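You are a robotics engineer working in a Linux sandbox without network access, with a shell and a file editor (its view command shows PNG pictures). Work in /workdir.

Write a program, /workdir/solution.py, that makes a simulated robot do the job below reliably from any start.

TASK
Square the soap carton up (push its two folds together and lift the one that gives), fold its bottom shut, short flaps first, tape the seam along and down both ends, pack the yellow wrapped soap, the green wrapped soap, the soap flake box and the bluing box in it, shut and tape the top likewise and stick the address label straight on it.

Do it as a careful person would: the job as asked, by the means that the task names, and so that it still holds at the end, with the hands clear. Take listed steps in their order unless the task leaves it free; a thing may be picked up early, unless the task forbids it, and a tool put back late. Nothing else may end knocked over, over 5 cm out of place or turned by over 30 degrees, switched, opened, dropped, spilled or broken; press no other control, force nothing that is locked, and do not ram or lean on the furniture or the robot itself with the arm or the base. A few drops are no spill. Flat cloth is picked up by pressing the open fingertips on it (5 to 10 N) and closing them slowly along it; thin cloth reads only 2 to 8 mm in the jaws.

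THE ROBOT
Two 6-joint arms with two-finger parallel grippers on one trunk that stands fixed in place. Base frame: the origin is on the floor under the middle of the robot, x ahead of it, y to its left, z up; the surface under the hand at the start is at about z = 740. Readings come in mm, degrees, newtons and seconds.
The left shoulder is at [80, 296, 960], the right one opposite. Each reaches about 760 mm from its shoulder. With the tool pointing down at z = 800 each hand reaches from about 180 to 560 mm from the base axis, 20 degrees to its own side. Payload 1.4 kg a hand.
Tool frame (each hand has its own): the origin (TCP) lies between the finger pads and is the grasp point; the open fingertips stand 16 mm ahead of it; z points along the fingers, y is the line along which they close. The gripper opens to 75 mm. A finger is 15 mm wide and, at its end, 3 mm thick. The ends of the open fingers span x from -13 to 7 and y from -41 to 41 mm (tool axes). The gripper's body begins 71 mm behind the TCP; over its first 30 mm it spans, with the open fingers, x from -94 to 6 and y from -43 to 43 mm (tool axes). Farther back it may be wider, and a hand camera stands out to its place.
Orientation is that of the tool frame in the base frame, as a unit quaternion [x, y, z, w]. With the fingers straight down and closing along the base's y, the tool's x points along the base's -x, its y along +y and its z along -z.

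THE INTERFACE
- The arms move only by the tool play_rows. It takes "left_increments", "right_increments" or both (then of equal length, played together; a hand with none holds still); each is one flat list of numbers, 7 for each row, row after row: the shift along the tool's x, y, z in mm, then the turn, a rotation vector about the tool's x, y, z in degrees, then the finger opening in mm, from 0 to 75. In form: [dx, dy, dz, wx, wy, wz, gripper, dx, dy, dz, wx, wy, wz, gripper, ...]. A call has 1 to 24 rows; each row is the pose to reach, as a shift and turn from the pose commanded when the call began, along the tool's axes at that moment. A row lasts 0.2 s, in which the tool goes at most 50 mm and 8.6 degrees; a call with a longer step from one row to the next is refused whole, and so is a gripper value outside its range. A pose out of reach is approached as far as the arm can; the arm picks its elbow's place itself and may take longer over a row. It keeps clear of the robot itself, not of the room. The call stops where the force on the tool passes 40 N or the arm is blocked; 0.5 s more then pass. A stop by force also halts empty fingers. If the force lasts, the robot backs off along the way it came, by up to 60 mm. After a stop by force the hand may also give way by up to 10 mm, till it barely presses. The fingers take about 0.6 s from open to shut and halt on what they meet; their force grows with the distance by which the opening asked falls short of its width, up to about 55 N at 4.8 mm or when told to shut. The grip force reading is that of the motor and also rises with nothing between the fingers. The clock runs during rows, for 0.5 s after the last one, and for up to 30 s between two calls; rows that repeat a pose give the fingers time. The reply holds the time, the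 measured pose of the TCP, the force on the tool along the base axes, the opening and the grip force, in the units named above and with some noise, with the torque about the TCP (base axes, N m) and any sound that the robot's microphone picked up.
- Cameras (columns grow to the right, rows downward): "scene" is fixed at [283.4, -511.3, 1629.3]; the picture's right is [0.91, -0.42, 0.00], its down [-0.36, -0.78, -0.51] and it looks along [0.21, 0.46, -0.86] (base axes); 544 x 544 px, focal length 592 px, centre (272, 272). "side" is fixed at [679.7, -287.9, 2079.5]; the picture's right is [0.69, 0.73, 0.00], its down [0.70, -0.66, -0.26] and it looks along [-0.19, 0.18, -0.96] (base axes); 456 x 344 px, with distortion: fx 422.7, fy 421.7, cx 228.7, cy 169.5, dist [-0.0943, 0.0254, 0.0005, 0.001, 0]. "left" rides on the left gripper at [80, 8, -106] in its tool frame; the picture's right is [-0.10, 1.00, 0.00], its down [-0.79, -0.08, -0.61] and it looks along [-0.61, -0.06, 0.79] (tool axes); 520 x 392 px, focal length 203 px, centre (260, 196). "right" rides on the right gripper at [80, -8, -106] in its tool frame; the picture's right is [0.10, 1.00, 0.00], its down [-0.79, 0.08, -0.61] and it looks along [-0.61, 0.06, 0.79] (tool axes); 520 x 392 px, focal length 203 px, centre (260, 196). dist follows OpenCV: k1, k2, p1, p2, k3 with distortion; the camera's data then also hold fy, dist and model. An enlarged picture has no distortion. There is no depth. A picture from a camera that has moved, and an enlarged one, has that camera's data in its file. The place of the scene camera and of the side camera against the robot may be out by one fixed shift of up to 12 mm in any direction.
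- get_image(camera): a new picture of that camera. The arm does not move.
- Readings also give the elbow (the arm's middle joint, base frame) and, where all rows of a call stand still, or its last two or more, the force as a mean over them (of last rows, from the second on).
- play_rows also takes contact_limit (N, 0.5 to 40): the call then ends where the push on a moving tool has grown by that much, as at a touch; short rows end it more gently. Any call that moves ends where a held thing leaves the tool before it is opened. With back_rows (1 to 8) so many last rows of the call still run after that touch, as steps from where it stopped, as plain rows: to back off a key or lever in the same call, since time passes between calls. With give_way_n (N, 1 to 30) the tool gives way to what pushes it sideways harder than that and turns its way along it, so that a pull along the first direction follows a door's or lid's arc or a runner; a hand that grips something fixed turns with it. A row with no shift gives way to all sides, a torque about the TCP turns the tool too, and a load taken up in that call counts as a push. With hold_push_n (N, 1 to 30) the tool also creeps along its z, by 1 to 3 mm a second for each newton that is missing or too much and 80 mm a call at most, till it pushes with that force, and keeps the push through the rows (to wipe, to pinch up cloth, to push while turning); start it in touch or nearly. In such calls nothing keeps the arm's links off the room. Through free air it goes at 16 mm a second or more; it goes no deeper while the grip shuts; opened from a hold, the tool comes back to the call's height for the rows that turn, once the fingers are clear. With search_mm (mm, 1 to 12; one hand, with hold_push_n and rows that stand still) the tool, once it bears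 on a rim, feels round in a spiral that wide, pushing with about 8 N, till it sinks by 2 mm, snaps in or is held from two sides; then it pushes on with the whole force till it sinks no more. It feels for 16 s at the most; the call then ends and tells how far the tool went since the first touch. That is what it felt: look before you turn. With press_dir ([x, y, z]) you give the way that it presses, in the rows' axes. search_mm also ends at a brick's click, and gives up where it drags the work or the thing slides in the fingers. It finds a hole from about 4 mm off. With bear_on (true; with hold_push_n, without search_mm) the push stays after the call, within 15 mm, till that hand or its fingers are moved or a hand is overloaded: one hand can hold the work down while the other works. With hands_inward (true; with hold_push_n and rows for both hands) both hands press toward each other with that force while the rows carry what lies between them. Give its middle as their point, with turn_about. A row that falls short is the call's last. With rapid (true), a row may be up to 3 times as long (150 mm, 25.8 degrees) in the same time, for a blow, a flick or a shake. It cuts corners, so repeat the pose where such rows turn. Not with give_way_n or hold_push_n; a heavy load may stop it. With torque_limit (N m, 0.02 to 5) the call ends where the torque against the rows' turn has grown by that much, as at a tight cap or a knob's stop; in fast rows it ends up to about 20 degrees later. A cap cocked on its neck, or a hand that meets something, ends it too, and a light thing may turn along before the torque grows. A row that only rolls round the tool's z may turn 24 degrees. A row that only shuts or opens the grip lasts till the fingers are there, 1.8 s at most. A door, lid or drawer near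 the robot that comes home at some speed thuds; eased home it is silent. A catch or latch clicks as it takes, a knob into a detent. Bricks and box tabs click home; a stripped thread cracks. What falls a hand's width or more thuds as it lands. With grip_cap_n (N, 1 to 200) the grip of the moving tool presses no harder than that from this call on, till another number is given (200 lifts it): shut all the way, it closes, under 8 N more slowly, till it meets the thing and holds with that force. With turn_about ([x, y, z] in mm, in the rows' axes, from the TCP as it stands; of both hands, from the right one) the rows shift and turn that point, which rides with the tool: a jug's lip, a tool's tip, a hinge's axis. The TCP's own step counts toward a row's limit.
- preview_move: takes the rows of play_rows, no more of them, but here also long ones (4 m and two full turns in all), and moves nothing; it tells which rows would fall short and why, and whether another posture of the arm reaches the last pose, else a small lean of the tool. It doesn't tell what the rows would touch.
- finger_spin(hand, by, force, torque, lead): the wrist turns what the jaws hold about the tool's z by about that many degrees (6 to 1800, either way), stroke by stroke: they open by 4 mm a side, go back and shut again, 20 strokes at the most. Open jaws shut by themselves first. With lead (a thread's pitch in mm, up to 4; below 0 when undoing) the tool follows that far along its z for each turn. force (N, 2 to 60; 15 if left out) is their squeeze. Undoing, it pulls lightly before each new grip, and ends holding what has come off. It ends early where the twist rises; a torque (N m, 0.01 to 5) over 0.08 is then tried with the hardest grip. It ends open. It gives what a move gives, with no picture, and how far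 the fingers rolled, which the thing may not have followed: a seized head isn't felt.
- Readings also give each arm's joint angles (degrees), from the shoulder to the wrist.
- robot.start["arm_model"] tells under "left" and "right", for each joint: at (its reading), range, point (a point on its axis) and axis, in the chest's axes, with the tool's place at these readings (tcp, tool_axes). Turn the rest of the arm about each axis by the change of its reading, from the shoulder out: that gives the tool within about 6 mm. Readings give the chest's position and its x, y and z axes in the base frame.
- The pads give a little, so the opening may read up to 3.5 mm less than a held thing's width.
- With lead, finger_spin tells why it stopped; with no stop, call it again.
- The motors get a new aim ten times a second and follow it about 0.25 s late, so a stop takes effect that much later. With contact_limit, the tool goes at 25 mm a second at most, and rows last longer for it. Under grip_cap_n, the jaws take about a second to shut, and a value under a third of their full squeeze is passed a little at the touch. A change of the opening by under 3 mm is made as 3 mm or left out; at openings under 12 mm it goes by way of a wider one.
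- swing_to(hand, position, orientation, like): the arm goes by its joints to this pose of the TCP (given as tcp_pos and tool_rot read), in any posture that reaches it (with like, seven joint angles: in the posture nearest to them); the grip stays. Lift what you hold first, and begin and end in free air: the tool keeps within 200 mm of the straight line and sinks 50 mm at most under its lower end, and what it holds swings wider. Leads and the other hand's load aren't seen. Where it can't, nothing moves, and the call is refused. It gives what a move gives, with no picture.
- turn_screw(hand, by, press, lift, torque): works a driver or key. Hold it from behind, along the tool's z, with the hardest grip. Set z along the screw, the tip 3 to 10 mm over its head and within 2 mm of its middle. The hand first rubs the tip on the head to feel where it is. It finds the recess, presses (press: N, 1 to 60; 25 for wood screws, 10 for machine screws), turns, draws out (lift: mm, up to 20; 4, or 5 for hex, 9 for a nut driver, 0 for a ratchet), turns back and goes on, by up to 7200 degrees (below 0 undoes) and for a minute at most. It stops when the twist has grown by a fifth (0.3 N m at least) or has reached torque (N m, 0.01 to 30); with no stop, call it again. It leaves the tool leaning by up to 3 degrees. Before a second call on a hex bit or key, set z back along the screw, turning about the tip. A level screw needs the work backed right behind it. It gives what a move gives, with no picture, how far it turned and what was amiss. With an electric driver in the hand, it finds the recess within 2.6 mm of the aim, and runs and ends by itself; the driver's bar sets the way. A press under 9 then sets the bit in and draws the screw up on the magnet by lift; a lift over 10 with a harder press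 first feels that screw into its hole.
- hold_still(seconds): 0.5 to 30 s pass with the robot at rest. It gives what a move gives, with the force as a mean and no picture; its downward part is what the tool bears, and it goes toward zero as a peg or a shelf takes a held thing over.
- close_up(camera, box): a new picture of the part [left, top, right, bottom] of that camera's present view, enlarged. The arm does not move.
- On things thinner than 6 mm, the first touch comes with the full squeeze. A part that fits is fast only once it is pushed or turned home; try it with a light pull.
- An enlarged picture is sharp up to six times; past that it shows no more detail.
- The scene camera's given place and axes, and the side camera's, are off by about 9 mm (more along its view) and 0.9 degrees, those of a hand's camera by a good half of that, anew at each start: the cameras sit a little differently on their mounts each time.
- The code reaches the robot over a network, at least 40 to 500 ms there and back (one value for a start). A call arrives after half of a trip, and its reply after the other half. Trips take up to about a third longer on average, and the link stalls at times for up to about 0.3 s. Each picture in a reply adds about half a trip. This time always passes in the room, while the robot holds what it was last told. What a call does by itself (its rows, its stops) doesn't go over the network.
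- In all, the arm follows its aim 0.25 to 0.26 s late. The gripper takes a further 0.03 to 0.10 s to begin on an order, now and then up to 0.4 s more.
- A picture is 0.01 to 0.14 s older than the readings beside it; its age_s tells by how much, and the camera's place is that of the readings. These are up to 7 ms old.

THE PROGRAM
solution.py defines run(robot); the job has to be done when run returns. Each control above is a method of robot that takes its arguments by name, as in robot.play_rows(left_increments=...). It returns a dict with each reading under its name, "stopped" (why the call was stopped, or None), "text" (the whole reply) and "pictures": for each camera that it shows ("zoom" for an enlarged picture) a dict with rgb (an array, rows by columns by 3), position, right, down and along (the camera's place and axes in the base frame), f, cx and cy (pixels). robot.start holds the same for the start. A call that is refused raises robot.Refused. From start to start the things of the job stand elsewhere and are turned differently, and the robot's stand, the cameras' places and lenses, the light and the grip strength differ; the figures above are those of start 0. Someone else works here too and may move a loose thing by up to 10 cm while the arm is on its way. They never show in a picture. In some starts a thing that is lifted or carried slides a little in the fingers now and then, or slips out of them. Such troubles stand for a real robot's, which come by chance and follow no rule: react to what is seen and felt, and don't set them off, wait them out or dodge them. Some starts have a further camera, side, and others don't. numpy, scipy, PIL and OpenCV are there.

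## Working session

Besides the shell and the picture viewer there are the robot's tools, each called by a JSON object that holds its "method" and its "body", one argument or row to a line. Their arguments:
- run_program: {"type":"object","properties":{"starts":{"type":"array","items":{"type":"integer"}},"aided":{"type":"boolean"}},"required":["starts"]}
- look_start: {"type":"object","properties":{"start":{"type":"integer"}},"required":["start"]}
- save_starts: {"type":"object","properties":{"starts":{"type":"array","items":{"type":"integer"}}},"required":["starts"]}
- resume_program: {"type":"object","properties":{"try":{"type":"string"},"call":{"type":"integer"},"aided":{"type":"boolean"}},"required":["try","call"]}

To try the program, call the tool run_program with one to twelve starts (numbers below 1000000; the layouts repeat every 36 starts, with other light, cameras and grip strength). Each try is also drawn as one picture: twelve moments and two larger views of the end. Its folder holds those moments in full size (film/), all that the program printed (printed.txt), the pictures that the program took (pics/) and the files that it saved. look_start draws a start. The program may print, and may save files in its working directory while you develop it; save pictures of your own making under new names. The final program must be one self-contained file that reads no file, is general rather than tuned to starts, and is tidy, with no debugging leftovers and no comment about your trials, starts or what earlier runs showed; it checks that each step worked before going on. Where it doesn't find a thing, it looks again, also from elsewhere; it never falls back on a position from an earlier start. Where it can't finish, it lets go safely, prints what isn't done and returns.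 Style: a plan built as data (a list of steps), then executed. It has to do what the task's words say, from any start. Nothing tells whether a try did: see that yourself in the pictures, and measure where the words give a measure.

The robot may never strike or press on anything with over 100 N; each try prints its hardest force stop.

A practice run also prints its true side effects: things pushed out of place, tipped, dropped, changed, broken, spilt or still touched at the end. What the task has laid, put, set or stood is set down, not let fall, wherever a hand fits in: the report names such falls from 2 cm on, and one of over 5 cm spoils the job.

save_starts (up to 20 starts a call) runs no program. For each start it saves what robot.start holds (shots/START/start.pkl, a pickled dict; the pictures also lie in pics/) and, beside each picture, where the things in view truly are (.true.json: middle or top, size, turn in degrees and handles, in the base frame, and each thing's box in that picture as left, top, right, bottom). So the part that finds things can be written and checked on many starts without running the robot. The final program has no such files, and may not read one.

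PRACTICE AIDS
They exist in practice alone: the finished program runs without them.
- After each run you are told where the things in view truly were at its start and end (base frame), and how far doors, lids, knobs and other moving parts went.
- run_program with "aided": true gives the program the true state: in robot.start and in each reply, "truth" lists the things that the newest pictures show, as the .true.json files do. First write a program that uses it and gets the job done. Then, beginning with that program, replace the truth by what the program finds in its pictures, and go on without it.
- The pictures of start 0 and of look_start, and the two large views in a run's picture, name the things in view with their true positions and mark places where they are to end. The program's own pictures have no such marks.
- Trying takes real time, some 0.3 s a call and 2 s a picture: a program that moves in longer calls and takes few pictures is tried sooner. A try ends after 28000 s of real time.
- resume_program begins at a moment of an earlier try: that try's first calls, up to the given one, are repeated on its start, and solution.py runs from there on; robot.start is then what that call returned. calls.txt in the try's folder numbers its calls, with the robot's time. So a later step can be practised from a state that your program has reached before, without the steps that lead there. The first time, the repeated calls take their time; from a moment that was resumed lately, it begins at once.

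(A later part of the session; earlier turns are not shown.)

```bash
cd /workdir && cat src/l_square.py | sed -n 1,130p; cat src/b_shape.py; cat dev/ed.py
```

```text
# ---------------------------------------------------------------- making room and squaring the carton

PAD, PAD_NORMAL = vec(0, 7.7, 3), vec(0, cos(20), sin(20))
RAMP, LOW_RAMP = -32, -43


def at_fold(hand, front, across, height, lean, force=(0, 0), spin=0.0):
    """A closed hand with its fingertip (left) or the finger's outside (right) in the carton's middle plane."""
    point, axes = (TIP if hand == "left" else PAD), front.R @ rx(lean) @ DOWN @ turn(spin * PAD_NORMAL)
    pose = Pose(front((0, across, height)) - axes @ point, axes)
    return pushing(hand, pose, front.R @ vec(0, *force), point) if any(force) else pose


def at_corner(front, wall, spin, push=0.0, draw=0.0):
    """The right hand under the fold that rises, pushing along the right wall and drawing it round."""
    force = push * vec(cos(wall), -sin(wall)) + draw * vec(sin(wall), cos(wall))
    return at_fold("right", front, -114 - 170 * cos(wall) - 3 * sin(wall), 7.5 + 170 * sin(wall),
                   np.interp(wall, (35, 65, 90, 135), (0, -25, -28, -36)), force, np.interp(wall, (20, 70), (0, spin)))


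def corner_spin(rig, front):
    """The spin of the right hand that leaves its joints most room on the fold's way, and that room."""
    rooms = {spin: min(rig.room("right", at_corner(front, wall, spin)) for wall in (35, 70, 90, 110, 137))
             for spin in range(-60, 61, 10)}
    spin = max(rooms, key=lambda s: min(rooms[s], 15) - abs(s) / 20)
    return spin, rooms[spin]


def flat_block(front):
    return span(front, (-137, 137), (-292, 122), (0, 15))


def squaring_zone(front):
    """The space that carton and hands sweep in squaring and the quarter turn."""
    return [span(front, (-137, 165), (-292, 125), (0, 180)), span(front @ Pose((0, 120, 0), rx(43)), (-137, 137), (0, 175), (-4, 60)),
            span(front, (-12, 45), (120, 215), (0, 100)), span(front, (-20, 100), (130, 235), (28, 100)),
            span(front, (-12, 55), (-332, -290), (0, 100))]


def working_zone(work):
    return [span(work, (-150, 130), (-135, 135), (0, 250))]


def needed_room(job):
    """The space to be kept free; its last block is for handing goods over."""
    return squaring_zone(job.square_at) + working_zone(job.work) + [span(Pose(hand_over_spot(job)), (-55, 55), (-55, 55), (0, 50))]


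def drag_routes(start, goal):
    back = Pose((goal.p[0], *start.p[1:]), start.R)
    return [[start, goal], [start, back, goal], [start, Pose(back.p, goal.R), goal], [start, Pose(goal.p, start.R), goal]]


def drag_zone(route):
    return [flat_block(a.towards(b, share)) for a, b in zip(route, route[1:]) for share in (0.25, 0.5, 0.75, 1)]


def choose_places(job):
    """Where to square the carton, how to draw it there and where to work on it: in easy reach,
    clear of the feeder and the gun, and with few goods in the way."""
    rig, things, start = job.rig, job.things(), job.carton.front()
    fixed = np.vstack([block.dots() for block in things["feeder"] + things["gun"]])
    goods = [good.dots() for good in job.goods.values()]
    room_now = np.minimum(clearances(fixed, [flat_block(start)]) - 1, 15)

    def crowding(zone, wanted):
        return np.max(wanted - clearances(fixed, zone), initial=0) + 1.5 * sum(clearances(g, zone).min() < 12 for g in goods)

    def work_cost(work):
        off_table = max(0, job.table.near + 135 - work.p[0])
        return crowding(working_zone(work), 22) + math.dist(work.p[:2], (420, -175)) / 8 + off_table / 3

    job.work = min((Pose((x, y, TABLE), rz(35)) for x in range(385, 441, 11) for y in range(-215, -140, 10)), key=work_cost)
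    options = []
    for x, y, yaw in itertools.product(range(370, 441, 14), range(-246, -60, 16), (0, 4, 8)):
        front = Pose((x, y, TABLE), rz(yaw))
        cost = crowding(squaring_zone(front), 15) + max(0, job.table.near + 90 - x) + math.dist((x, y), (400, -170)) / 40
        options.append((cost, front))
    best = np.inf, None, None
    for cost, front in sorted(options, key=lambda option: option[0]):
        if cost > best[0]:
            break
        pressed = {"left": at_fold("left", front, 122, 0, RAMP, (-20, -12)), "right": at_fold("right", front, -286, 36, 0, (22, 0))}
        rooms = [rig.room(h, pose) for h, pose in pressed.items()] + [corner_spin(rig, front)[1]]
        cost += max(0, 10 - min(rooms)) * 1.5
        for route in drag_routes(start, front):
            best = min(best, (cost + crowding(drag_zone(route), room_now) + len(route) / 3, front, route), key=lambda b: b[0])
    cost, job.square_at, job.route = best
    job.zone = drag_zone(job.route) + needed_room(job)
    log('places', job.square_at.p, heading(job.square_at.R[:, 0]), 'route', len(job.route), 'work', job.work.p, 'cost %.1f %.1f' % (cost, work_cost(job.work)))  # DEV


def in_way(job, name):
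    return clearances(job.goods[name].dots(), job.zone[:-1]).min() < 8


def make_room(job):
    """Sets aside the goods that lie where the carton and the hands will need room."""
    choose_places(job)
    for _ in range(len(GOODS) + 2):
        names = [name for name in GOODS if in_way(job, name)]
        if not names:
            return
        shift_good(job, min(names, key=lambda name: PickPlan(job, name, "left").strain), False)
    raise Trouble("goods still lie in the way")


def gather_goods(job):
    """While the carton is still flat, fetches the goods that would be hard to reach beside the standing one."""
    job.zone, upright = needed_room(job), at_work(job, SHUT)
    for name in sorted(GOODS, key=lambda name: math.dist(job.goods[name].pose.p, arm_base("left"))):
        def hard():
            return in_way(job, name) or PickPlan(job, name, "left", carton=upright).strain > EASY

        worth_moving = hard() and loosen(job, name) < FEASIBLE and hard()
        if in_way(job, name) or worth_moving and free_spot(job, name, PickPlan(job, name, "left").grasp, False):
            shift_good(job, name, False)


def drag_plan(job, route):
    """For each hand, its pose on the flat carton as a function of the carton's place and of a gap."""
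    presses = {}
    for hand, middle in (("left", 25), ("right", -175)):
        def press(x, front, gap=0.0, middle=middle):
            point = front((limited(x[0], 105), middle + limited(x[1], 80), 11))
            return touching(leaning(front, *x[2:]), point, UP, gap)

        def stances(x):
            pressed = [Stance({hand: pushing(hand, press(x, front), (-2, 0, -7))}, commanded=True) for front in route[1:]]

# ---------------------------------------------------------------- shapes and clearance

class Block:
    """A block: the pose of its middle and its size along that pose's axes."""

    def __init__(self, pose, size):
        self.pose, self.size = pose, np.array(size, float)

    def corners(self):
        return self.pose(self.size / 2 * np.array([(x, y, z) for x in (-1, 1) for y in (-1, 1) for z in (-1, 1)]))

    def moved(self, pose):
        return Block(pose @ self.pose, self.size)

    def dots(self):
        """Balls without a radius, all over the block."""
        xs, ys, zs = (np.linspace(-s / 2, s / 2, 2 + int(s / 30)) for s in self.size)
        return placed(self.pose, np.array([(x, y, z, 0) for x in xs for y in ys for z in zs]))


def span(frame, xs, ys, zs):
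    """The block between these bounds along the axes of a frame."""
    return Block(frame @ Pose(np.mean([xs, ys, zs], axis=1)), np.ptp([xs, ys, zs], axis=1))


FINGER_SECTIONS = ((12.5, 3, -9), (5, 4, -16), (-4, 6, -25), (-14, 8, -34), (-25, 13, -45), (-38, 19, -60), (-54, 26, -94))
FINGER_BALLS = np.array([[x, thick - r, z, r] for z, thick, back in FINGER_SECTIONS for r in [max(3.5, thick / 2)]
                         for x in np.linspace(8 - r, back + r, 2 + int((8 - back) / (2 * r + 12)))])
BODY_BALLS = np.array([[x, y, -75, 14] for x in (-80, -55, -30, -5) for y in (-30, 0, 30)]
                      + [[-44, 0, z, 31] for z in (-105, -135, -170)]
                      + [[-80, 0, -100, 15], [88, 0, -121, 19]] + [[x, 0, -122, 6] for x in range(0, 70, 11)], float)
WRIST_BALLS = np.array([[0, 0, 0, 38], [0, 0, 40, 34], [-50, 0, 74, 34], [0, 0, 74, 34]], float)
ARM_BALLS = np.array([[-60, 0, z, 36] for z in (60, 110, 160, 205)] + [[0, 0, 0, 48]], float)
UPPER_BALLS = np.array([[0, 0, z, 46] for z in range(0, 264, 44)], float)
NOTHING = np.zeros((0, 4))


def placed(pose, balls):
    return np.column_stack([pose(balls[:, :3]), balls[:, 3]])


@functools.lru_cache(maxsize=None)
def gripper_balls(opening):
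    finger = FINGER_BALLS + (0, opening / 2, 0, 0)
    return np.vstack([np.stack([finger, finger * (1, -1, 1, 1)], 1).reshape(-1, 4), BODY_BALLS])


def hand_balls(hand, pose, opening, q):
    """Balls (centre, radius) that cover fingers, gripper, camera and forearm; the fingertips come first."""
    _, fore, wrist, _ = arm_frames(hand, q)
    return np.vstack([placed(pose, gripper_balls(opening)), placed(wrist, WRIST_BALLS), placed(fore, ARM_BALLS)])


def clearances(balls, blocks):
    """For each ball, its distance from the nearest of the blocks."""
    places, axes, sizes = (np.array(v) for v in zip(*[(b.pose.p, b.pose.R, b.size) for b in blocks]))
    excess = np.abs((balls[:, :3] - places[:, None]) @ axes) - sizes[:, None] / 2
    return (np.sqrt((np.maximum(excess, 0) ** 2).sum(2)) + np.minimum(excess.max(2), 0)).min(0) - balls[:, 3]


def balls_apart(a, b):
    return (cdist(a[:, :3], b[:, :3]) - b[:, 3]).min(1) - a[:, 3]


ROBOT = [Block(Pose((45, 0, 825)), (250, 880, 66)), Block(Pose((-30, 0, 1200)), (70, 70, 700)),
         Block(Pose((65, 300, 930)), (100, 100, 150)), Block(Pose((65, -300, 930)), (100, 100, 150))]
TABLE_TOP = Block(Pose((600, 0, TABLE - 50)), (800, 2000, 100))
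def sub(p, a, b, n=1):
    s=open(p).read(); assert s.count(a)>=1, (p,a); open(p,'w').write(s.replace(a,b) if n==0 else s.replace(a,b,n))
def between(p, a, b, new):
    s=open(p).read(); i=s.index(a); j=s.index(b,i+1) if b else len(s); open(p,'w').write(s[:i]+new+s[j:])
A,B,C,D,E,F,G,H,I,J,K,L,M,N,O,P,Y=['/workdir/src/%s.py'%n for n in 'a_base b_shape c_calib d_rig e_plan f_carton g_gun h_see i_things j_job k_goods l_square m_turn n_flaps o_tape p_label y_run'.split()]
```

```bash
cd /workdir && python3 dev/cv.py 083 1042 -l 0 5000 | sed -n '/^ *41[0-9] /,/^ *47[0-9] /p' | head -80; cat runs/083_start1042/printed.txt 2>/dev/null | head; ls runs | tail -5
```

```text
fold the top's far long flap: stopped: stopped in row 5 (left hand): the arm was blocked; the commanded pose is now the measured one
fold the top's near long flap: the near flap has sprung back
fold the top's near long flap: the near flap has sprung back
The carton is packed, taped and labelled.
083_start1039
083_start1040
083_start1041
083_start1042
084_start1038
```

```bash
cd /workdir && cat dev/cv.py | head -50; python3 dev/cv.py 083 1042 -l 680 860 | cut -c1-200 | head -120
```

```text
"""cv.py RUN START:calls ...  -> tiles pictures of these calls (a-b ranges);  cv.py RUN START -l t0 t1 lists the calls"""
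import sys, glob, cv2, numpy as np, os
run = sys.argv[1]
def load(start):
    d = '/workdir/runs/%s_start%s/' % (run, start)
    calls = {int(l.split()[0]): (float(l.split()[1]), l.split()[3]) for l in open(d + 'calls.txt') if l[0].isdigit()}
    fs = [f for f in sorted(glob.glob(d + 'pics/*.png'), key=lambda f: int(os.path.basename(f).split('_')[0])) if not os.path.basename(f).startswith('000')]
    return calls, dict(zip([n for n, c in calls.items() if c[1] in ('get_image', 'close_up')], fs))
if len(sys.argv) > 3 and sys.argv[3] == '-l':
    calls, pics = load(sys.argv[2]); a, b = map(float, sys.argv[4:6])
    print(' '.join('%d:%.0f%s' % (n, t, {'play_rows': '', 'get_image': 'I', 'close_up': 'Z'}.get(name, name)) for n, (t, name) in calls.items() if a <= t <= b)); sys.exit()
H = int(os.environ.get('H', 330)); C = int(os.environ.get('C', 4)); ims = []
for arg in sys.argv[2:]:
    start, rs = arg.split(':'); calls, pics = load(start)
    for r in rs.split(','):
        a, b = (r.split('-') * 2)[:2]
        for n in range(int(a), int(b) + 1):
            if n in pics:
                im = cv2.imread(pics[n]); im = cv2.resize(im, None, fx=H / im.shape[0], fy=H / im.shape[0], interpolation=cv2.INTER_AREA)
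                cv2.putText(im, '%s %d %.0fs' % (start, n, calls[n][0]), (4, 16), 0, 0.55, (0, 255, 255), 2); ims.append(im)
rows = [np.hstack(ims[k:k + C]) for k in range(0, len(ims), C)]; W = max(r.shape[1] for r in rows)
cv2.imwrite('/workdir/dev/t.png', np.vstack([np.pad(r, ((0, 0), (0, W - r.shape[1]), (0, 0))) for r in rows])); print(len(ims))
315:683 316:683Z 317:684Z 318:684I 319:687 320:689 321:691 322:692 323:694 324:696 325:698 326:699 327:702 328:702Z 329:702Z 330:713 331:713Z 332:714Z 333:716 334:718 335:719 336:722 337:724 338:727 3
```

```bash
cd /workdir && python3 dev/cv.py 083 1042 -l 780 1010; H=400 C=4 python3 dev/cv.py 083 1042:405-440
```

```text
366:780 367:782 368:784 369:786 370:787 371:789 372:790Z 373:790Z 374:798 375:798Z 376:799Z 377:801 378:802 379:804 380:808 381:809 382:812 383:814 384:815 385:816 386:818 387:820 388:822 389:824 390:825 391:825Z 392:826I 393:826I 394:835 395:836 396:836Z 397:837Z 398:839 399:840 400:842 401:843 402:847 403:848 404:853 405:854Z 406:854Z 407:855I 408:861 409:863 410:864 411:866 412:867 413:869 414:871 415:872 416:874 417:876 418:876Z 419:877Z 420:882 421:883Z 422:883I 423:884I 424:886 425:890 426:892 427:895 428:899 429:901 430:903 431:905 432:911 433:913 434:913Z 435:914Z 436:914I 437:923 438:923Z 439:924I 440:924I 441:933 442:934 443:936 444:937 445:939 446:940 447:944 448:948 449:957hold_still 450:960 451:961 452:962 453:964 454:967 455:968swing_to 456:969swing_to 457:974 458:974Z 459:975Z 460:975Z 461:978I 462:978I 463:979I 464:1000 465:1002 466:1002Z 467:1002Z 468:1003I 469:1008
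14
```

View /workdir/dev/t.png

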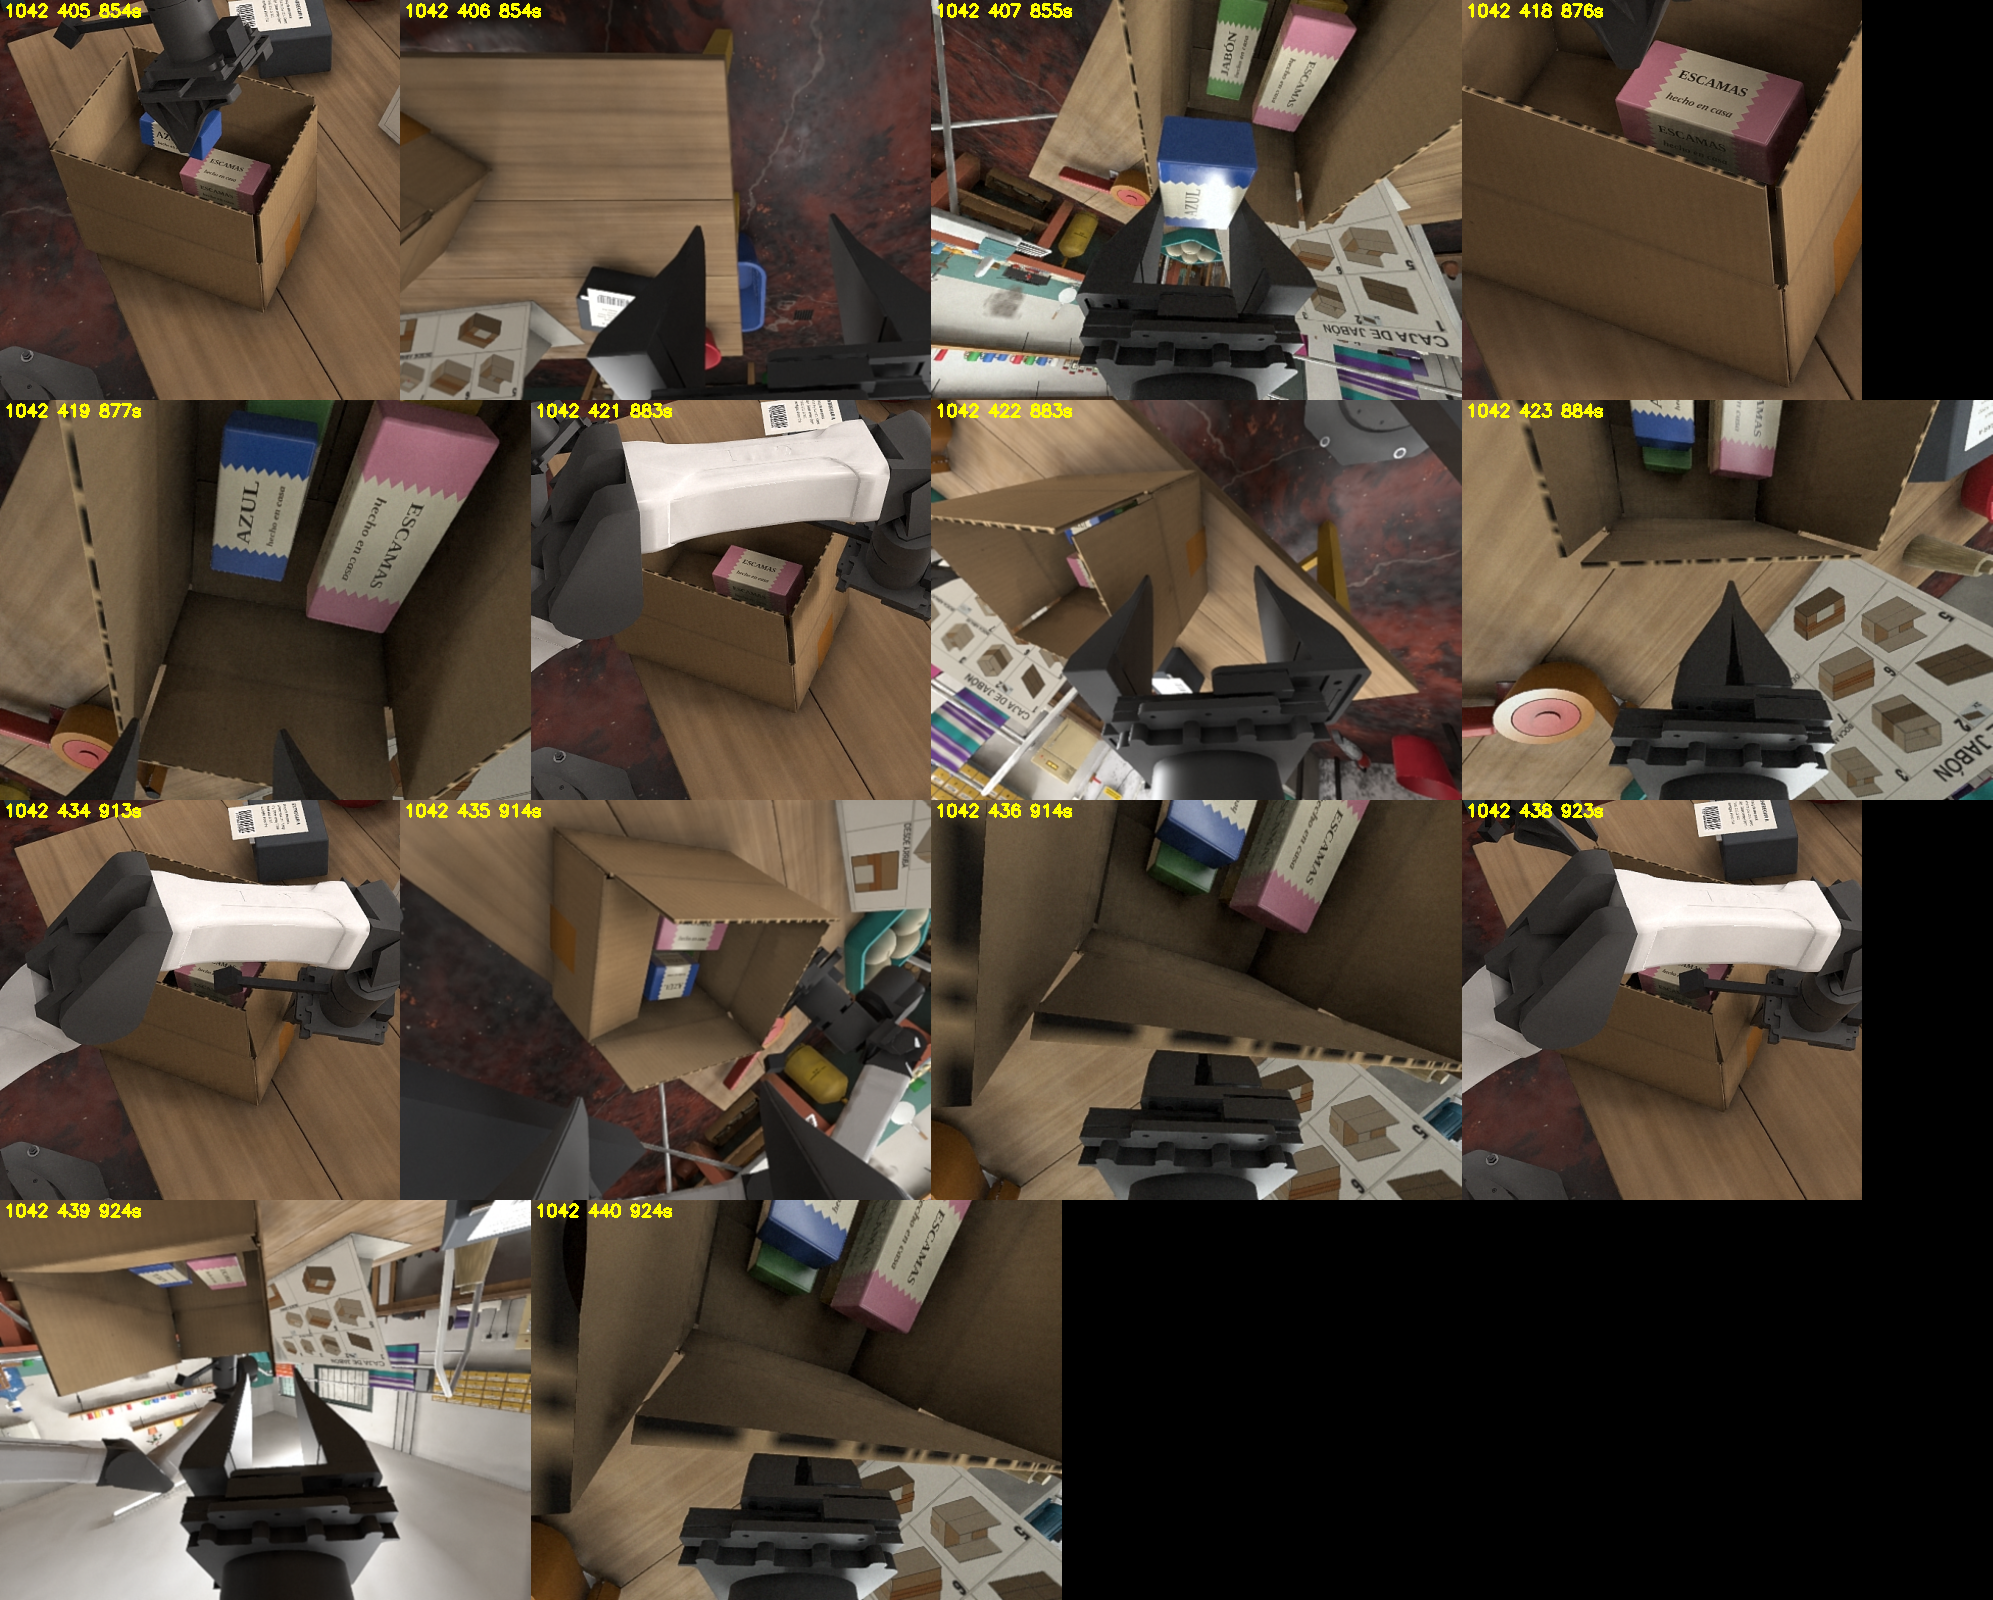

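```bash
cd /workdir && H=660 C=3 python3 dev/cv.py 083 1042:421,423,434-436,438; sed -n '420,445p' runs/083_start1042/calls.txt; ls runs/083_start1042 runs/083_start1042/film
```

```text
6
420 882.5 s play_rows
421 882.8 s close_up
422 883.3 s get_image
423 883.8 s get_image
424 886.3 s play_rows
425 890.2 s play_rows
426 892.4 s play_rows
427 894.7 s play_rows
428 898.6 s play_rows
429 901.1 s play_rows
430 903.1 s play_rows
431 905.3 s play_rows
432 911.4 s play_rows
433 912.8 s play_rows
434 913.1 s close_up
435 913.6 s close_up
436 914.1 s get_image
437 923.1 s play_rows
438 923.4 s close_up
439 923.9 s get_image
440 924.5 s get_image
441 932.9 s play_rows
442 934.2 s play_rows
443 936.1 s play_rows
444 937.4 s play_rows
445 938.6 s play_rows
runs/083_start1042:
calls.txt
film
film.png
pics
printed.txt
solution.py

runs/083_start1042/film:
00_0s.png
01_62s.png
02_110s.png
03_160s.png
04_241s.png
05_336s.png
06_521s.png
07_719s.png
08_886s.png
09_1035s.png
10_1288s.png
11_1454s.png
```

View /workdir/dev/t.png

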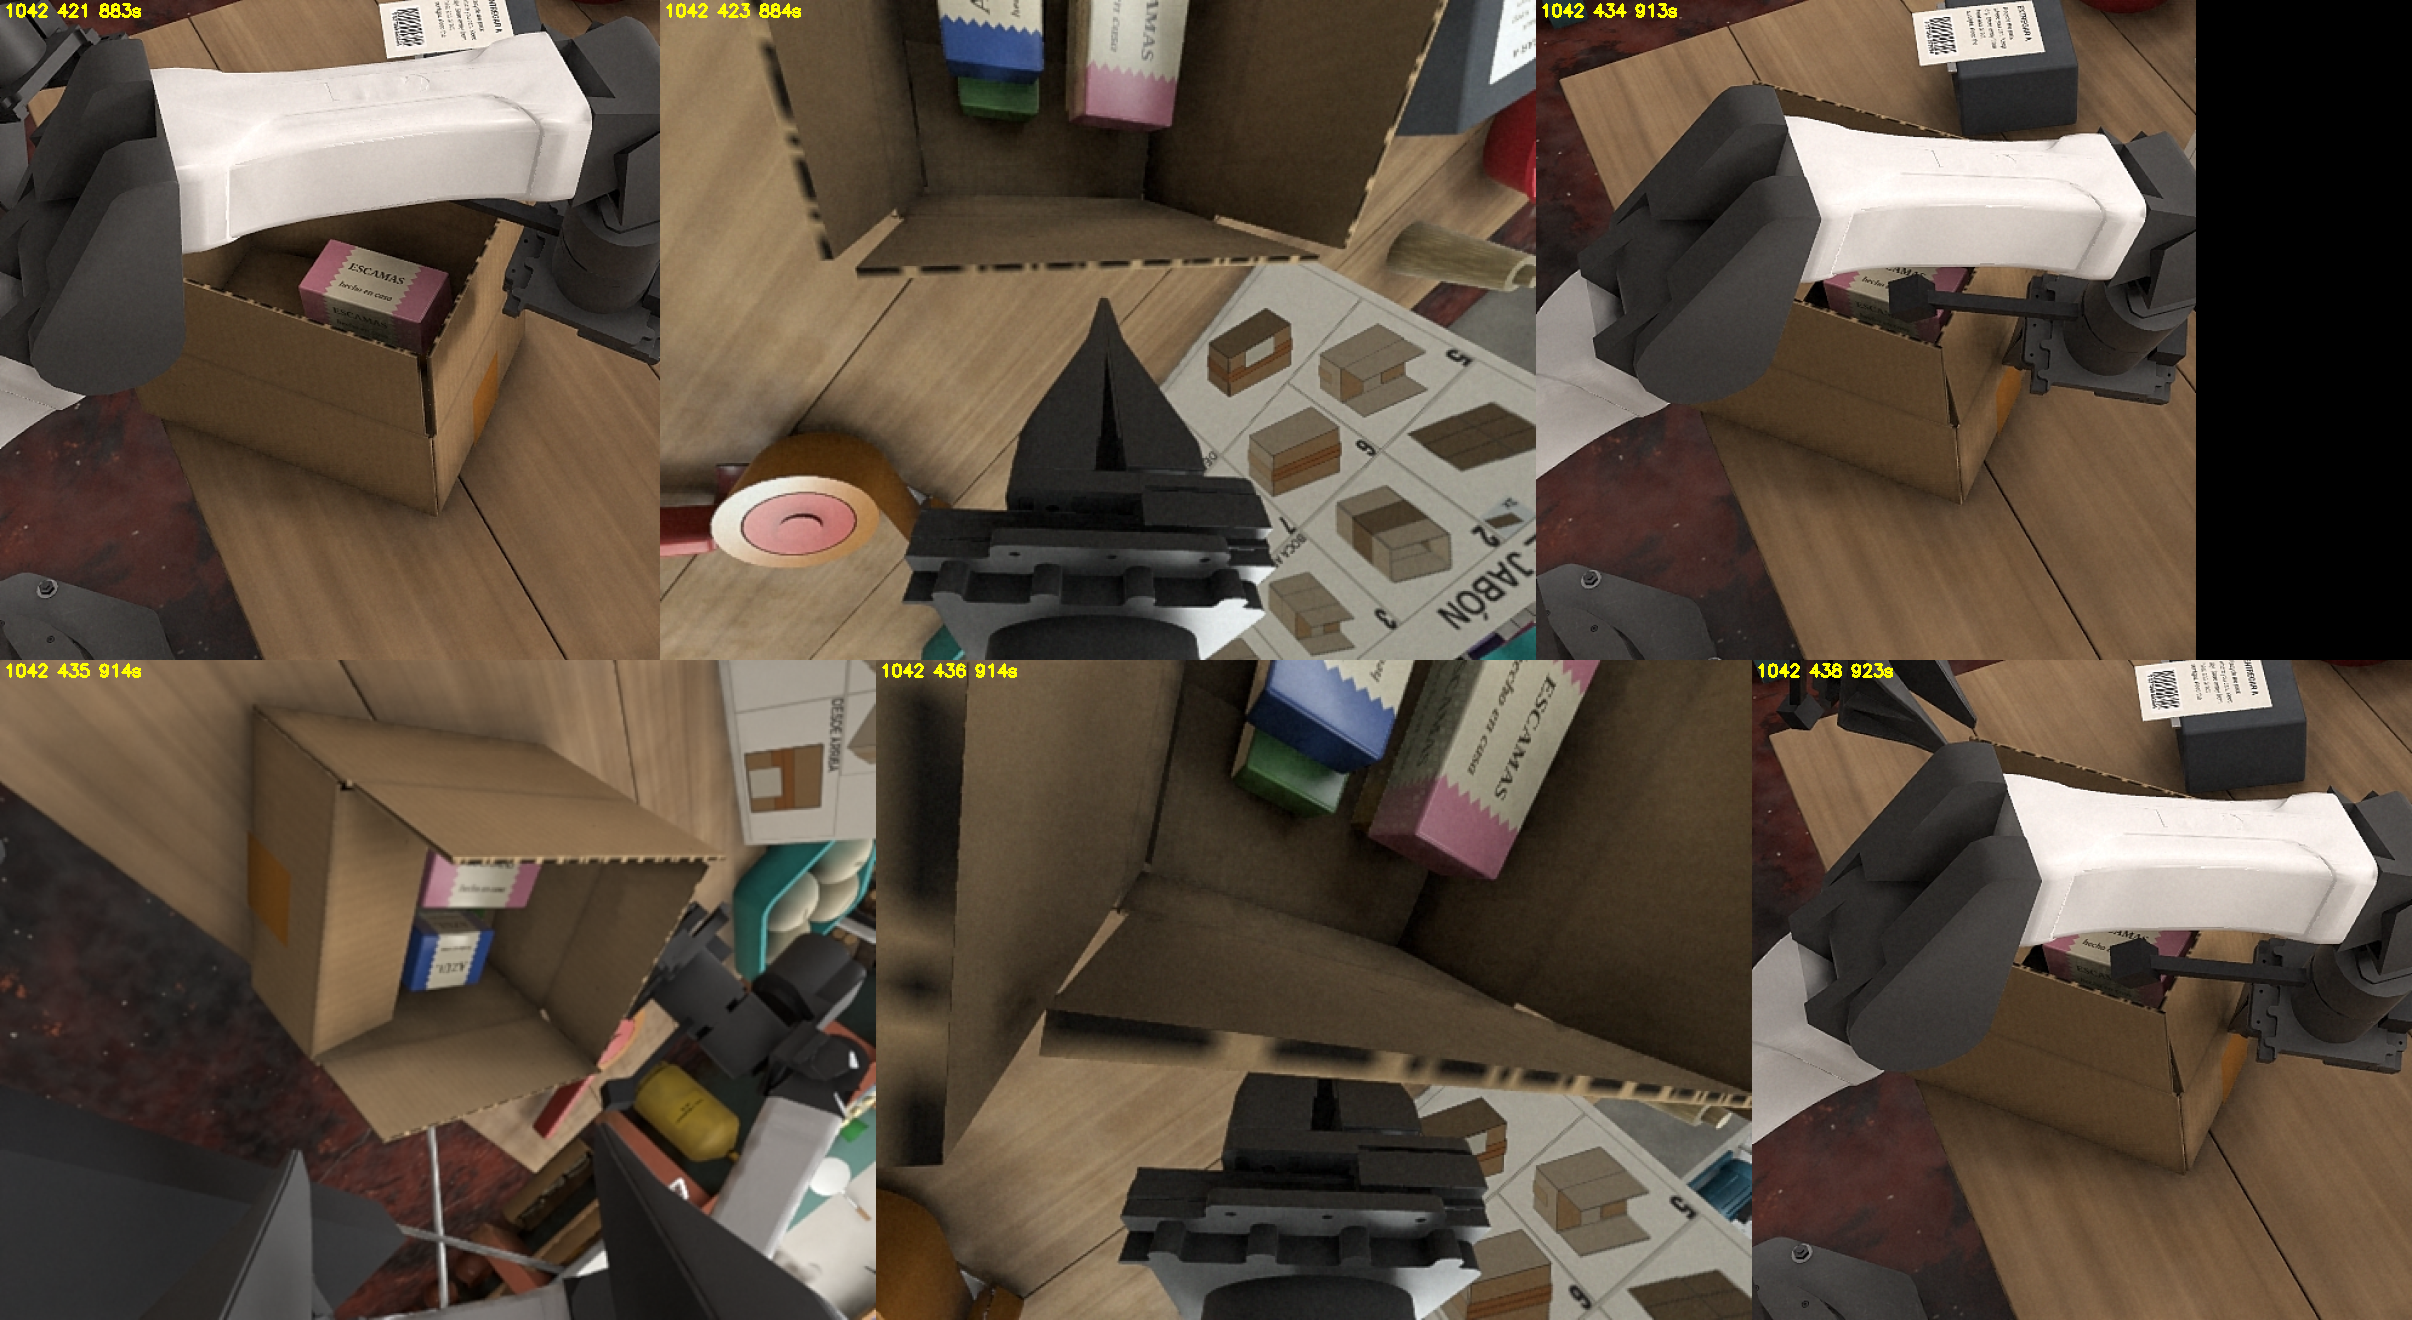

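```bash
cd /workdir && cat src/d_rig.py; grep -n "def pushing" -A14 src/*.py; grep -n "def compliance" -A14 src/*.py; grep -h "kept at" runs/0[67]*/log.txt runs/08*/log.txt 2>/dev/null | awk '{print $(NF-1), $NF}' | tr '\n' ';'
```

```text
# ---------------------------------------------------------------- moving

class Trouble(Exception):
    """A step did not work out."""


def in_steps(start, goals, step, spin):
    """Rows of poses, by hand, through the goals, no more than step mm and spin degrees apart."""
    rows = []
    for goal in goals:
        far, turned = np.max([start[h].gap(goal[h]) for h in goal], axis=0)
        count = max(1, int(np.ceil(max(far / step, turned / spin) - 1e-6)))
        rows += [{h: start[h].towards(goal[h], (i + 1) / count) for h in goal} for i in range(count)]
        start = goal
    return rows


class Rig:
    """The robot in true coordinates: corrects readings and commands by the calibration."""

    def __init__(self, robot):
        self.robot, self.reply = robot, robot.start
        self.offsets = {h: np.zeros(6) for h in HANDS}
        self.told = {h: self.read(h) for h in HANDS}
        self.aim = {h: self.pose(h) for h in HANDS}
        self.lead = {h: np.zeros(6) for h in HANDS}
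        self.led = {h: inverse(h, self.aim[h]) for h in HANDS}
        self.grip = {h: float(np.clip(round(self.opening(h)), 0, 75)) for h in HANDS}
        self.nominal_mounts = {h: Pose((80, -8 * SIDE[h], -106), tool_axes(
            (-0.6097, 0.0597 * SIDE[h], 0.7902), (0.0974 * SIDE[h], 0.9953, 0))) for h in HANDS}
        self.mounts = dict(self.nominal_mounts)
        self.scene = View(robot.start["pictures"]["scene"], "scene")
        self.casts = dict.fromkeys(CAMERAS, np.zeros(3))
        self.held, self.unsure, self.heard = dict.fromkeys(HANDS, NOTHING), set(), []

    def read(self, hand):
        return Pose(self.reply[hand + "_tcp_pos"], Rotation.from_quat(self.reply[hand + "_tool_rot"]).as_matrix())

    def opening(self, hand):
        return self.reply[hand + "_opening"]

    def to_true(self, hand, pose):
        q = inverse(hand, pose)
        return forward(hand, q + sag(q) + self.offsets[hand])

    def pose(self, hand):
        return self.to_true(hand, self.read(hand))

    def room(self, hand, pose):
        """Degrees that the joints have left to their ends at this pose."""
        q = inverse(hand, pose) - self.offsets[hand]
        return min((q - SAFE_RANGE[:, 0]).min(), (SAFE_RANGE[:, 1] - q).min())

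    def adopt(self, calibration):
        self.offsets, self.mounts = calibration["offsets"], calibration["mounts"]
        self.scene.pose = nudged(self.scene.told, calibration["scene"])
        self.aim = {h: forward(h, self.led[h] + self.offsets[h]) for h in HANDS}

    def balls(self, hand):
        """Balls that cover the whole arm as it stands, with what it holds."""
        pose = self.pose(hand)
        q = inverse(hand, pose)
        return np.vstack([hand_balls(hand, pose, round(self.opening(hand)), q),
                          placed(arm_frames(hand, q)[0], UPPER_BALLS), placed(pose, self.held[hand])])

    def look(self, camera, box=None):
        if box is None:
            picture = self.robot.get_image(camera=camera)["pictures"][camera]
        else:
            picture = self.robot.close_up(camera=camera, box=[int(v) for v in box])["pictures"]["zoom"]
        view = View(picture, camera, self.scene.pose)
        if camera in HANDS:
            tool = view.told @ self.nominal_mounts[camera].inv()
            view.joints = inverse(camera, tool)
            view.pose = self.to_true(camera, tool) @ self.mounts[camera]
        view.cast = self.casts[camera]
        view.mask_out(np.vstack([self.balls(h) for h in HANDS]))
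        return view

    def look_at(self, place, size, cameras=CAMERAS):
        """Views of the space this wide around a place, from those of the cameras that have it before them."""
        views = []
        for camera in cameras:
            if camera in HANDS:
                pose, f, frame = self.pose(camera) @ self.mounts[camera], 203, vec(520, 392)
            else:
                pose, f, frame = self.scene.pose, self.scene.f, 2 * self.scene.centre
            local = pose.inv()(place)
            depth = max(local[2], 1)
            middle, half = frame / 2 + f * local[:2] / depth, frame / frame[1] * f * size / 2 / depth
            if local[2] > 40 and (np.abs(middle - frame / 2) < frame / 2 + 0.4 * half).all():
                low = np.clip(middle - half, 0, frame - 2 * half)
                views.append(self.look(camera, (*low, *low + 2 * half) if half[1] < 0.4 * frame[1] else None))
        return views

    def command(self, hand, pose):
        """The pose to ask for, with the joints led on by as much as their friction holds them back."""
        q = inverse(hand, pose) - self.offsets[hand]
        self.lead[hand] = np.clip(self.lead[hand] + 2.5 * (q - self.led[hand]), -FRICTION, FRICTION)
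        self.led[hand] = q
        return forward(hand, np.clip(q - sag(q) + self.lead[hand], SAFE_RANGE[:, 0], SAFE_RANGE[:, 1]))

    def follow(self, paths, grips=None, step=35.0, spin=7.0, rest=0, may_stop=False, **options):
        """Leads one or both hands through lists of poses in step; tells whether they went the whole way."""
        grips = {h: float((grips or {}).get(h, self.grip[h])) for h in paths}
        goals = [{h: path[min(k, len(path) - 1)] for h, path in paths.items()}
                 for k in range(max(len(path) for path in paths.values()))]
        goals = in_steps(self.aim, goals, step, spin)
        rows = in_steps(self.told, [{h: self.command(h, goal[h]) for h in paths} for goal in goals], 49.5, 8.5)
        rows += [rows[-1]] * rest
        self.grip.update(grips)
        for first in range(0, len(rows), 24):
            chunk, increments = rows[first:first + 24], {}
            for h in paths:
                shifts = [self.told[h].inv() @ row[h] for row in chunk]
                increments[h + "_increments"] = [float(v) for s in shifts for v in (*s.p, *turn_of(s.R), grips[h])]
            self.reply = self.robot.play_rows(**increments, **options)
            self.heard += re.findall(r"\w+", " ".join(re.findall(r"heard: (.*)", self.reply["text"])))
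            short = re.search(r"(\w+) hand out of reach.*?row (\d+)", self.reply["text"])
            stopped = self.reply["stopped"] or short and short[0]
            if stopped: log('STOP', [l for l in self.reply["text"].split(chr(10)) if not l.startswith(('left_', 'right_', 'chest', 'time')) and 'allow a turn' not in l])  # DEV
            for h in paths:
                self.told[h], self.aim[h] = chunk[int(short[2]) - 1 if short else -1][h], goals[-1][h]
                dev_lag(self, h)  # DEV
                if stopped:
                    self.aim[h] = self.to_true(h, self.told[h])
            for h in HANDS:
                if self.reply["stopped"] or short and short[1] == h:
                    self.told[h], self.aim[h] = self.read(h), self.pose(h)
                    self.unsure.add(h)
            if stopped and may_stop:
                return False
            if stopped:
                raise Trouble(f"stopped: {stopped}")
        return True

    def both(self, pairs, **options):
        """Leads both hands through a list of poses by hand."""
        self.follow({h: [pair[h] for pair in pairs] for h in HANDS}, **options)

    def wait(self, seconds):
        self.reply = self.robot.hold_still(seconds=seconds)

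    def resync(self, hand):
        """In free air: sets the commanded pose anew, which a call that ended early leaves in doubt."""
        self.aim[hand] = self.pose(hand)
        self.told[hand] = told = self.command(hand, self.aim[hand])
        self.reply = self.robot.swing_to(hand=hand, position=told.p.tolist(), like=self.reply[hand + "_joint angles"],
                                         orientation=Rotation.from_matrix(told.R).as_quat().tolist())
        self.unsure.discard(hand)

    def go(self, hand, *poses, grip=None, **options):
        self.follow({hand: poses}, None if grip is None else {hand: grip}, **options)

    def work_fingers(self, poses, grip, rest=3, **options):
        """Opens or shuts hands at these poses. A stop halts the fingers and lets both arms go slack, so they are told again."""
        aims, grips = {**self.aim, **poses}, {**self.grip, **dict.fromkeys(poses, grip)}
        if not self.follow({h: [poses[h]] for h in poses}, grips, rest=rest, may_stop=True, **options):
            self.follow({h: [aims[h]] for h in HANDS}, grips, step=12, rest=rest, may_stop=True)

    def set_grip(self, hand, grip, rest=3, **options):
        self.work_fingers({hand: self.aim[hand]}, grip, rest, **options)

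    def settle(self, hand, goal, within=1.5, tries=3):
        """Moves the command on until the hand itself stands at the goal."""
        for _ in range(tries):
            at = self.pose(hand)
            far, turned = at.gap(goal)
            aim = self.aim[hand]
            if max(far, turned) < within or aim.gap(at)[0] > 30:
                break
            self.go(hand, Pose(aim.p + 0.9 * (goal.p - at.p), turn(0.9 * turn_of(goal.R @ at.R.T)) @ aim.R), rest=1)
src/a_base.py:176:def pushing(hand, pose, force, point=TIP):
src/a_base.py-177-    """The pose to command so that the soft arm stands at pose, exerting force at a tool point."""
src/a_base.py-178-    q = inverse(hand, pose)
src/a_base.py-179-    slopes = np.array([forward(hand, q + d)(point) - forward(hand, q - d)(point) for d in 0.5 * np.eye(6)])
src/a_base.py-180-    torques = np.degrees(slopes) @ np.asarray(force, float) / 1000
src/a_base.py-181-    return forward(hand, q + np.degrees(torques / STIFFNESS))
-0.3 -3.5;4.2 -5.1;3.8 -5.1;4.3 -5.3;2.8 -5.2;2.5 -7.3;-0.8 -7.4;2.9 -4.0;6.9 -6.4;3.7 -6.2;6.4 -4.8;2.5 -4.4;5.3 -7.9;2.1 -7.4;4.3 -5.9;3.2 -6.1;1.1 0.8;3.5 -6.2;4.8 -7.0;4.0 -6.8;4.3 -6.9;2.2 -7.2;4.2 -3.7;2.9 -3.6;9.7 -6.8;4.9 -6.5;4.4 -6.4;7.7 -6.2;4.7 -6.0;0.8 -5.5;-8.4 1.4;5.0 -7.6;3.7 -7.8;5.8 -8.2;2.5 -8.3;-0.3 -6.2;4.9 -7.2;2.4 -7.4;3.7 -4.9;7.3 -2.6;4.4 -2.3;3.6 -2.3;4.6 -6.8;2.3 -6.7;6.0 -5.1;4.3 -5.2;3.2 -5.0;1.6 -8.1;6.4 -4.1;4.6 -4.0;3.5 -4.0;5.8 -7.5;3.7 -7.7;6.4 -5.5;3.8 -5.6;2.1 -7.2;2.7 -7.5;3.8 -8.6;4.9 -9.2;2.1 -8.3;5.0 -7.7;3.2 -7.6;3.7 -8.4;5.2 -9.2;2.6 -9.2;4.5 -8.5;3.1 -8.0;2.8 -5.7;4.6 -7.7;3.4 -7.2;1.9 -7.6;3.1 -3.2;4.7 -6.1;3.0 -6.0;6.0 -8.2;2.0 -8.0;4.0 -6.0;4.8 -7.3;2.1 -6.9;4.5 -7.8;4.1 -7.8;0.1 -7.1;7.2 -6.3;5.1 -5.7;0.9 -5.6;5.9 -6.7;3.1 -6.7;1.6 -5.3;5.0 -6.8;4.4 -6.9;2.4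 -6.8;5.5 -6.9;3.3 -6.8;6.0 -5.1;4.2 -5.1;3.4 -4.9;3.3 -5.4;5.8 -8.9;1.1 -8.2;1.6 -3.6;5.4 -7.9;2.6 -7.6;6.8 -8.4;4.3 -8.1;0.1 -7.6;-1.5 0.7;6.6 -7.3;4.2 -7.3;1.0 -6.7;6.1 -7.8;2.7 -7.2;
```

```bash
cd /workdir && cat dev/opt_flip.py dev/r6.py dev/replay.py; cat mk
```

```text
FIRST = 1
def carry(job, stages_of, result):
    rig, squeeze = job.rig, 6.4 if result.lower == SHUT else 4.8
    stages, leans = stages_of(job.carton.pose), {}
    axes = [axis for stage in stages for axis in stage]
    keys = [(axes[0], 25), (axes[-1], 25), (axes[0], 0)] + [(stage[-1], 0) for stage in stages]
    for hand in HANDS:
        def stances(x):
            at_walls = [Stance({hand: pinch_pose(axis, hand, x, gap)}, [Block(axis, (330, 247, 330))]) for axis, gap in keys]
            return at_walls + [Stance({hand: pinching(axis, hand, x, 0.8 * squeeze)}, commanded=True) for axis, _ in keys[2:]]
        leans[hand] = tune(stances, (52, 40, -18), (8, 25, 4), job.obstacles("carton"))[0]
        log('  pinch', hand, leans[hand], round(DEV.strain, 1))
    for axis in stages[FIRST - 1][-2:]:
        for h in HANDS:
            rig.aim[h] = pinching(axis, h, leans[h], squeeze); rig.told[h] = rig.command(h, rig.aim[h])
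    def tips(tag, axis):
        log(tag, *[axis.inv()(rig.pose(h)(TIP)) for h in HANDS]); dev_note(job, tag)
        K = carton_truth(fresh(0.5))[0]
        if K: log('    in work', job.work.inv()(K.p), 'tips in box', *[K.inv()(rig.pose(h)(TIP)) for h in HANDS])
    tips('resumed', axis)
    for stage in stages[FIRST:]:
        rig.both([{h: pinching(axis, h, leans[h], squeeze) for h in HANDS} for axis in stage], step=9, spin=3, rest=6)
        tips('stage', stage[-1])
    rig.both([{h: pinch_pose(stages[-1][-1], h, leans[h], 25) for h in HANDS}], step=12, rest=1)
    tips('apart', stages[-1][-1])
    raise Enough()
def _run(robot):
    robot = Spy(robot); job = pload('/workdir/dev/rp_x.pkl', robot); rig = job.rig; rig.reply = robot.start; Stance.offsets = rig.offsets
    rig.__dict__.pop('look_at', None)
    for h in HANDS: rig.grip[h] = 0.0
    dev_shot(job, 900); log(carton_truth(fresh(0.5))[1])
    stand_up(job)
exec(open('/workdir/dev/replay.py').read())
R = Replay('083_start1038'); job = R.job; choose_places(job); job.goods = {}
print(R.see((85, 86, 87), Carton(lying(job.square_at, 88), 88), reach=32, swing=8), job.carton.pose.p, job.carton.wall, heading(job.carton.pose.R[:, 1]) - 90)
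print(R.see((89, 90, 91), job.carton), job.carton.pose.p, job.carton.wall, heading(job.carton.pose.R[:, 1]) - 90)
del job.rig.look_at; pdump('/workdir/dev/rp_x.pkl', job, R)
"""Replays the pictures of a clean run: R = Replay('081_start1030'); R.views(239, 240, 241); R.job"""
import json
exec(open('/workdir/dev/lib.py').read())
for _n in ('dev_survey', 'dump', 'dev_carton', 'dev_thing', 'keep'): globals()[_n] = lambda *a, **k: None
def _pic(f):
    d = json.load(open(f[:-4] + '.json')); d['rgb'] = cv2.imread(f)[..., ::-1].copy(); return d
class Replay:
    Refused = KeyError
    def __init__(self, run):
        d = '/workdir/runs/%s/' % run
        self.calls = {int(l.split()[0]): (float(l.split()[1]), l.split()[3]) for l in open(d + 'calls.txt') if l[0].isdigit()}
        fs = [f for f in sorted(glob.glob(d + 'pics/*.png'), key=lambda f: int(os.path.basename(f).split('_')[0])) if not os.path.basename(f).startswith('000')]
        self.files = dict(zip([n for n, c in self.calls.items() if c[1] in ('get_image', 'close_up')], fs))
        self.start = {'pictures': {c: _pic(d + 'pics/000_%s.png' % c) for c in CAMERAS}}
        self.mount = {h: Pose((80, -8 * SIDE[h], -106), tool_axes((-0.6097, 0.0597 * SIDE[h], 0.7902), (0.0974 * SIDE[h], 0.9953, 0))) for h in HANDS}
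        for h in HANDS: self.set(self.start, h, self.start['pictures'][h], 75)
        cache = '/workdir/dev/rp_%s.pkl' % run
        if os.path.exists(cache): self.job = pload(cache, self); return
        job = self.job = Job(self); groups = self.groups()[:6]
        globals()['look_round'], old = (lambda job, postures=0: [v for g in groups for v in self.views(*g, opening=(75, 75))]), look_round
        survey(job); globals()['look_round'] = old; pdump(cache, job, self)
    def groups(self):
        out = []
        for n in self.files:
            if out and out[-1][-1] == n - 1 and self.camera(n, out[-1]) is not None: out[-1].append(n)
            else: out.append([n])
        return out
    def camera(self, n, before=()):
        f = self.files[n]; name = f[:-4].split('_')[-1]; p = vec(*json.load(open(f[:-4] + '.json'))['position'])
        if name == 'zoom':
            name = 'scene' if math.dist(p, self.start['pictures']['scene']['position']) < 2 else 'right' if 'left' in [self.camera(m, before[:k]) for k, m in enumerate(before)] or p[1] < -170 else 'left'
        order = [CAMERAS.index(self.camera(m, before[:k])) for k, m in enumerate(before)]
        return name if not order or CAMERAS.index(name) > max(order) else None
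    def set(self, reply, h, picture, opening):
        tool = View(picture, h).told @ self.mount[h].inv()
        reply.update({h + '_tcp_pos': tool.p, h + '_tool_rot': Rotation.from_matrix(tool.R).as_quat(), h + '_opening': opening, 'time_s': 0})
    def get_image(self, camera): return {'pictures': {camera: self.now[camera]}}
    def views(self, *ns, opening=(0, 0)):
        rig = self.job.rig; rig.reply = dict(rig.reply); self.now = {}
        for k, n in enumerate(ns):
            c = self.camera(n, ns[:k]); self.now[c] = _pic(self.files[n])
            if c in HANDS: self.set(rig.reply, c, self.now[c], opening[HANDS.index(c)])
        return [rig.look(c) for c in self.now]
    def see(self, ns, carton, *flaps, opening=(0, 0), **k):
        job = self.job; job.carton = carton; views = self.views(*ns, opening=opening)
        job.rig.look_at = lambda *a, **k: views; globals()['stand_back'] = lambda *a: None
        return see_carton(job, *flaps, **k)
#!/bin/sh
cd /workdir; cat src/[a-y]_*.py dev/dbg.py "$@" > solution.py; python3 -m py_compile solution.py; date +%T
```

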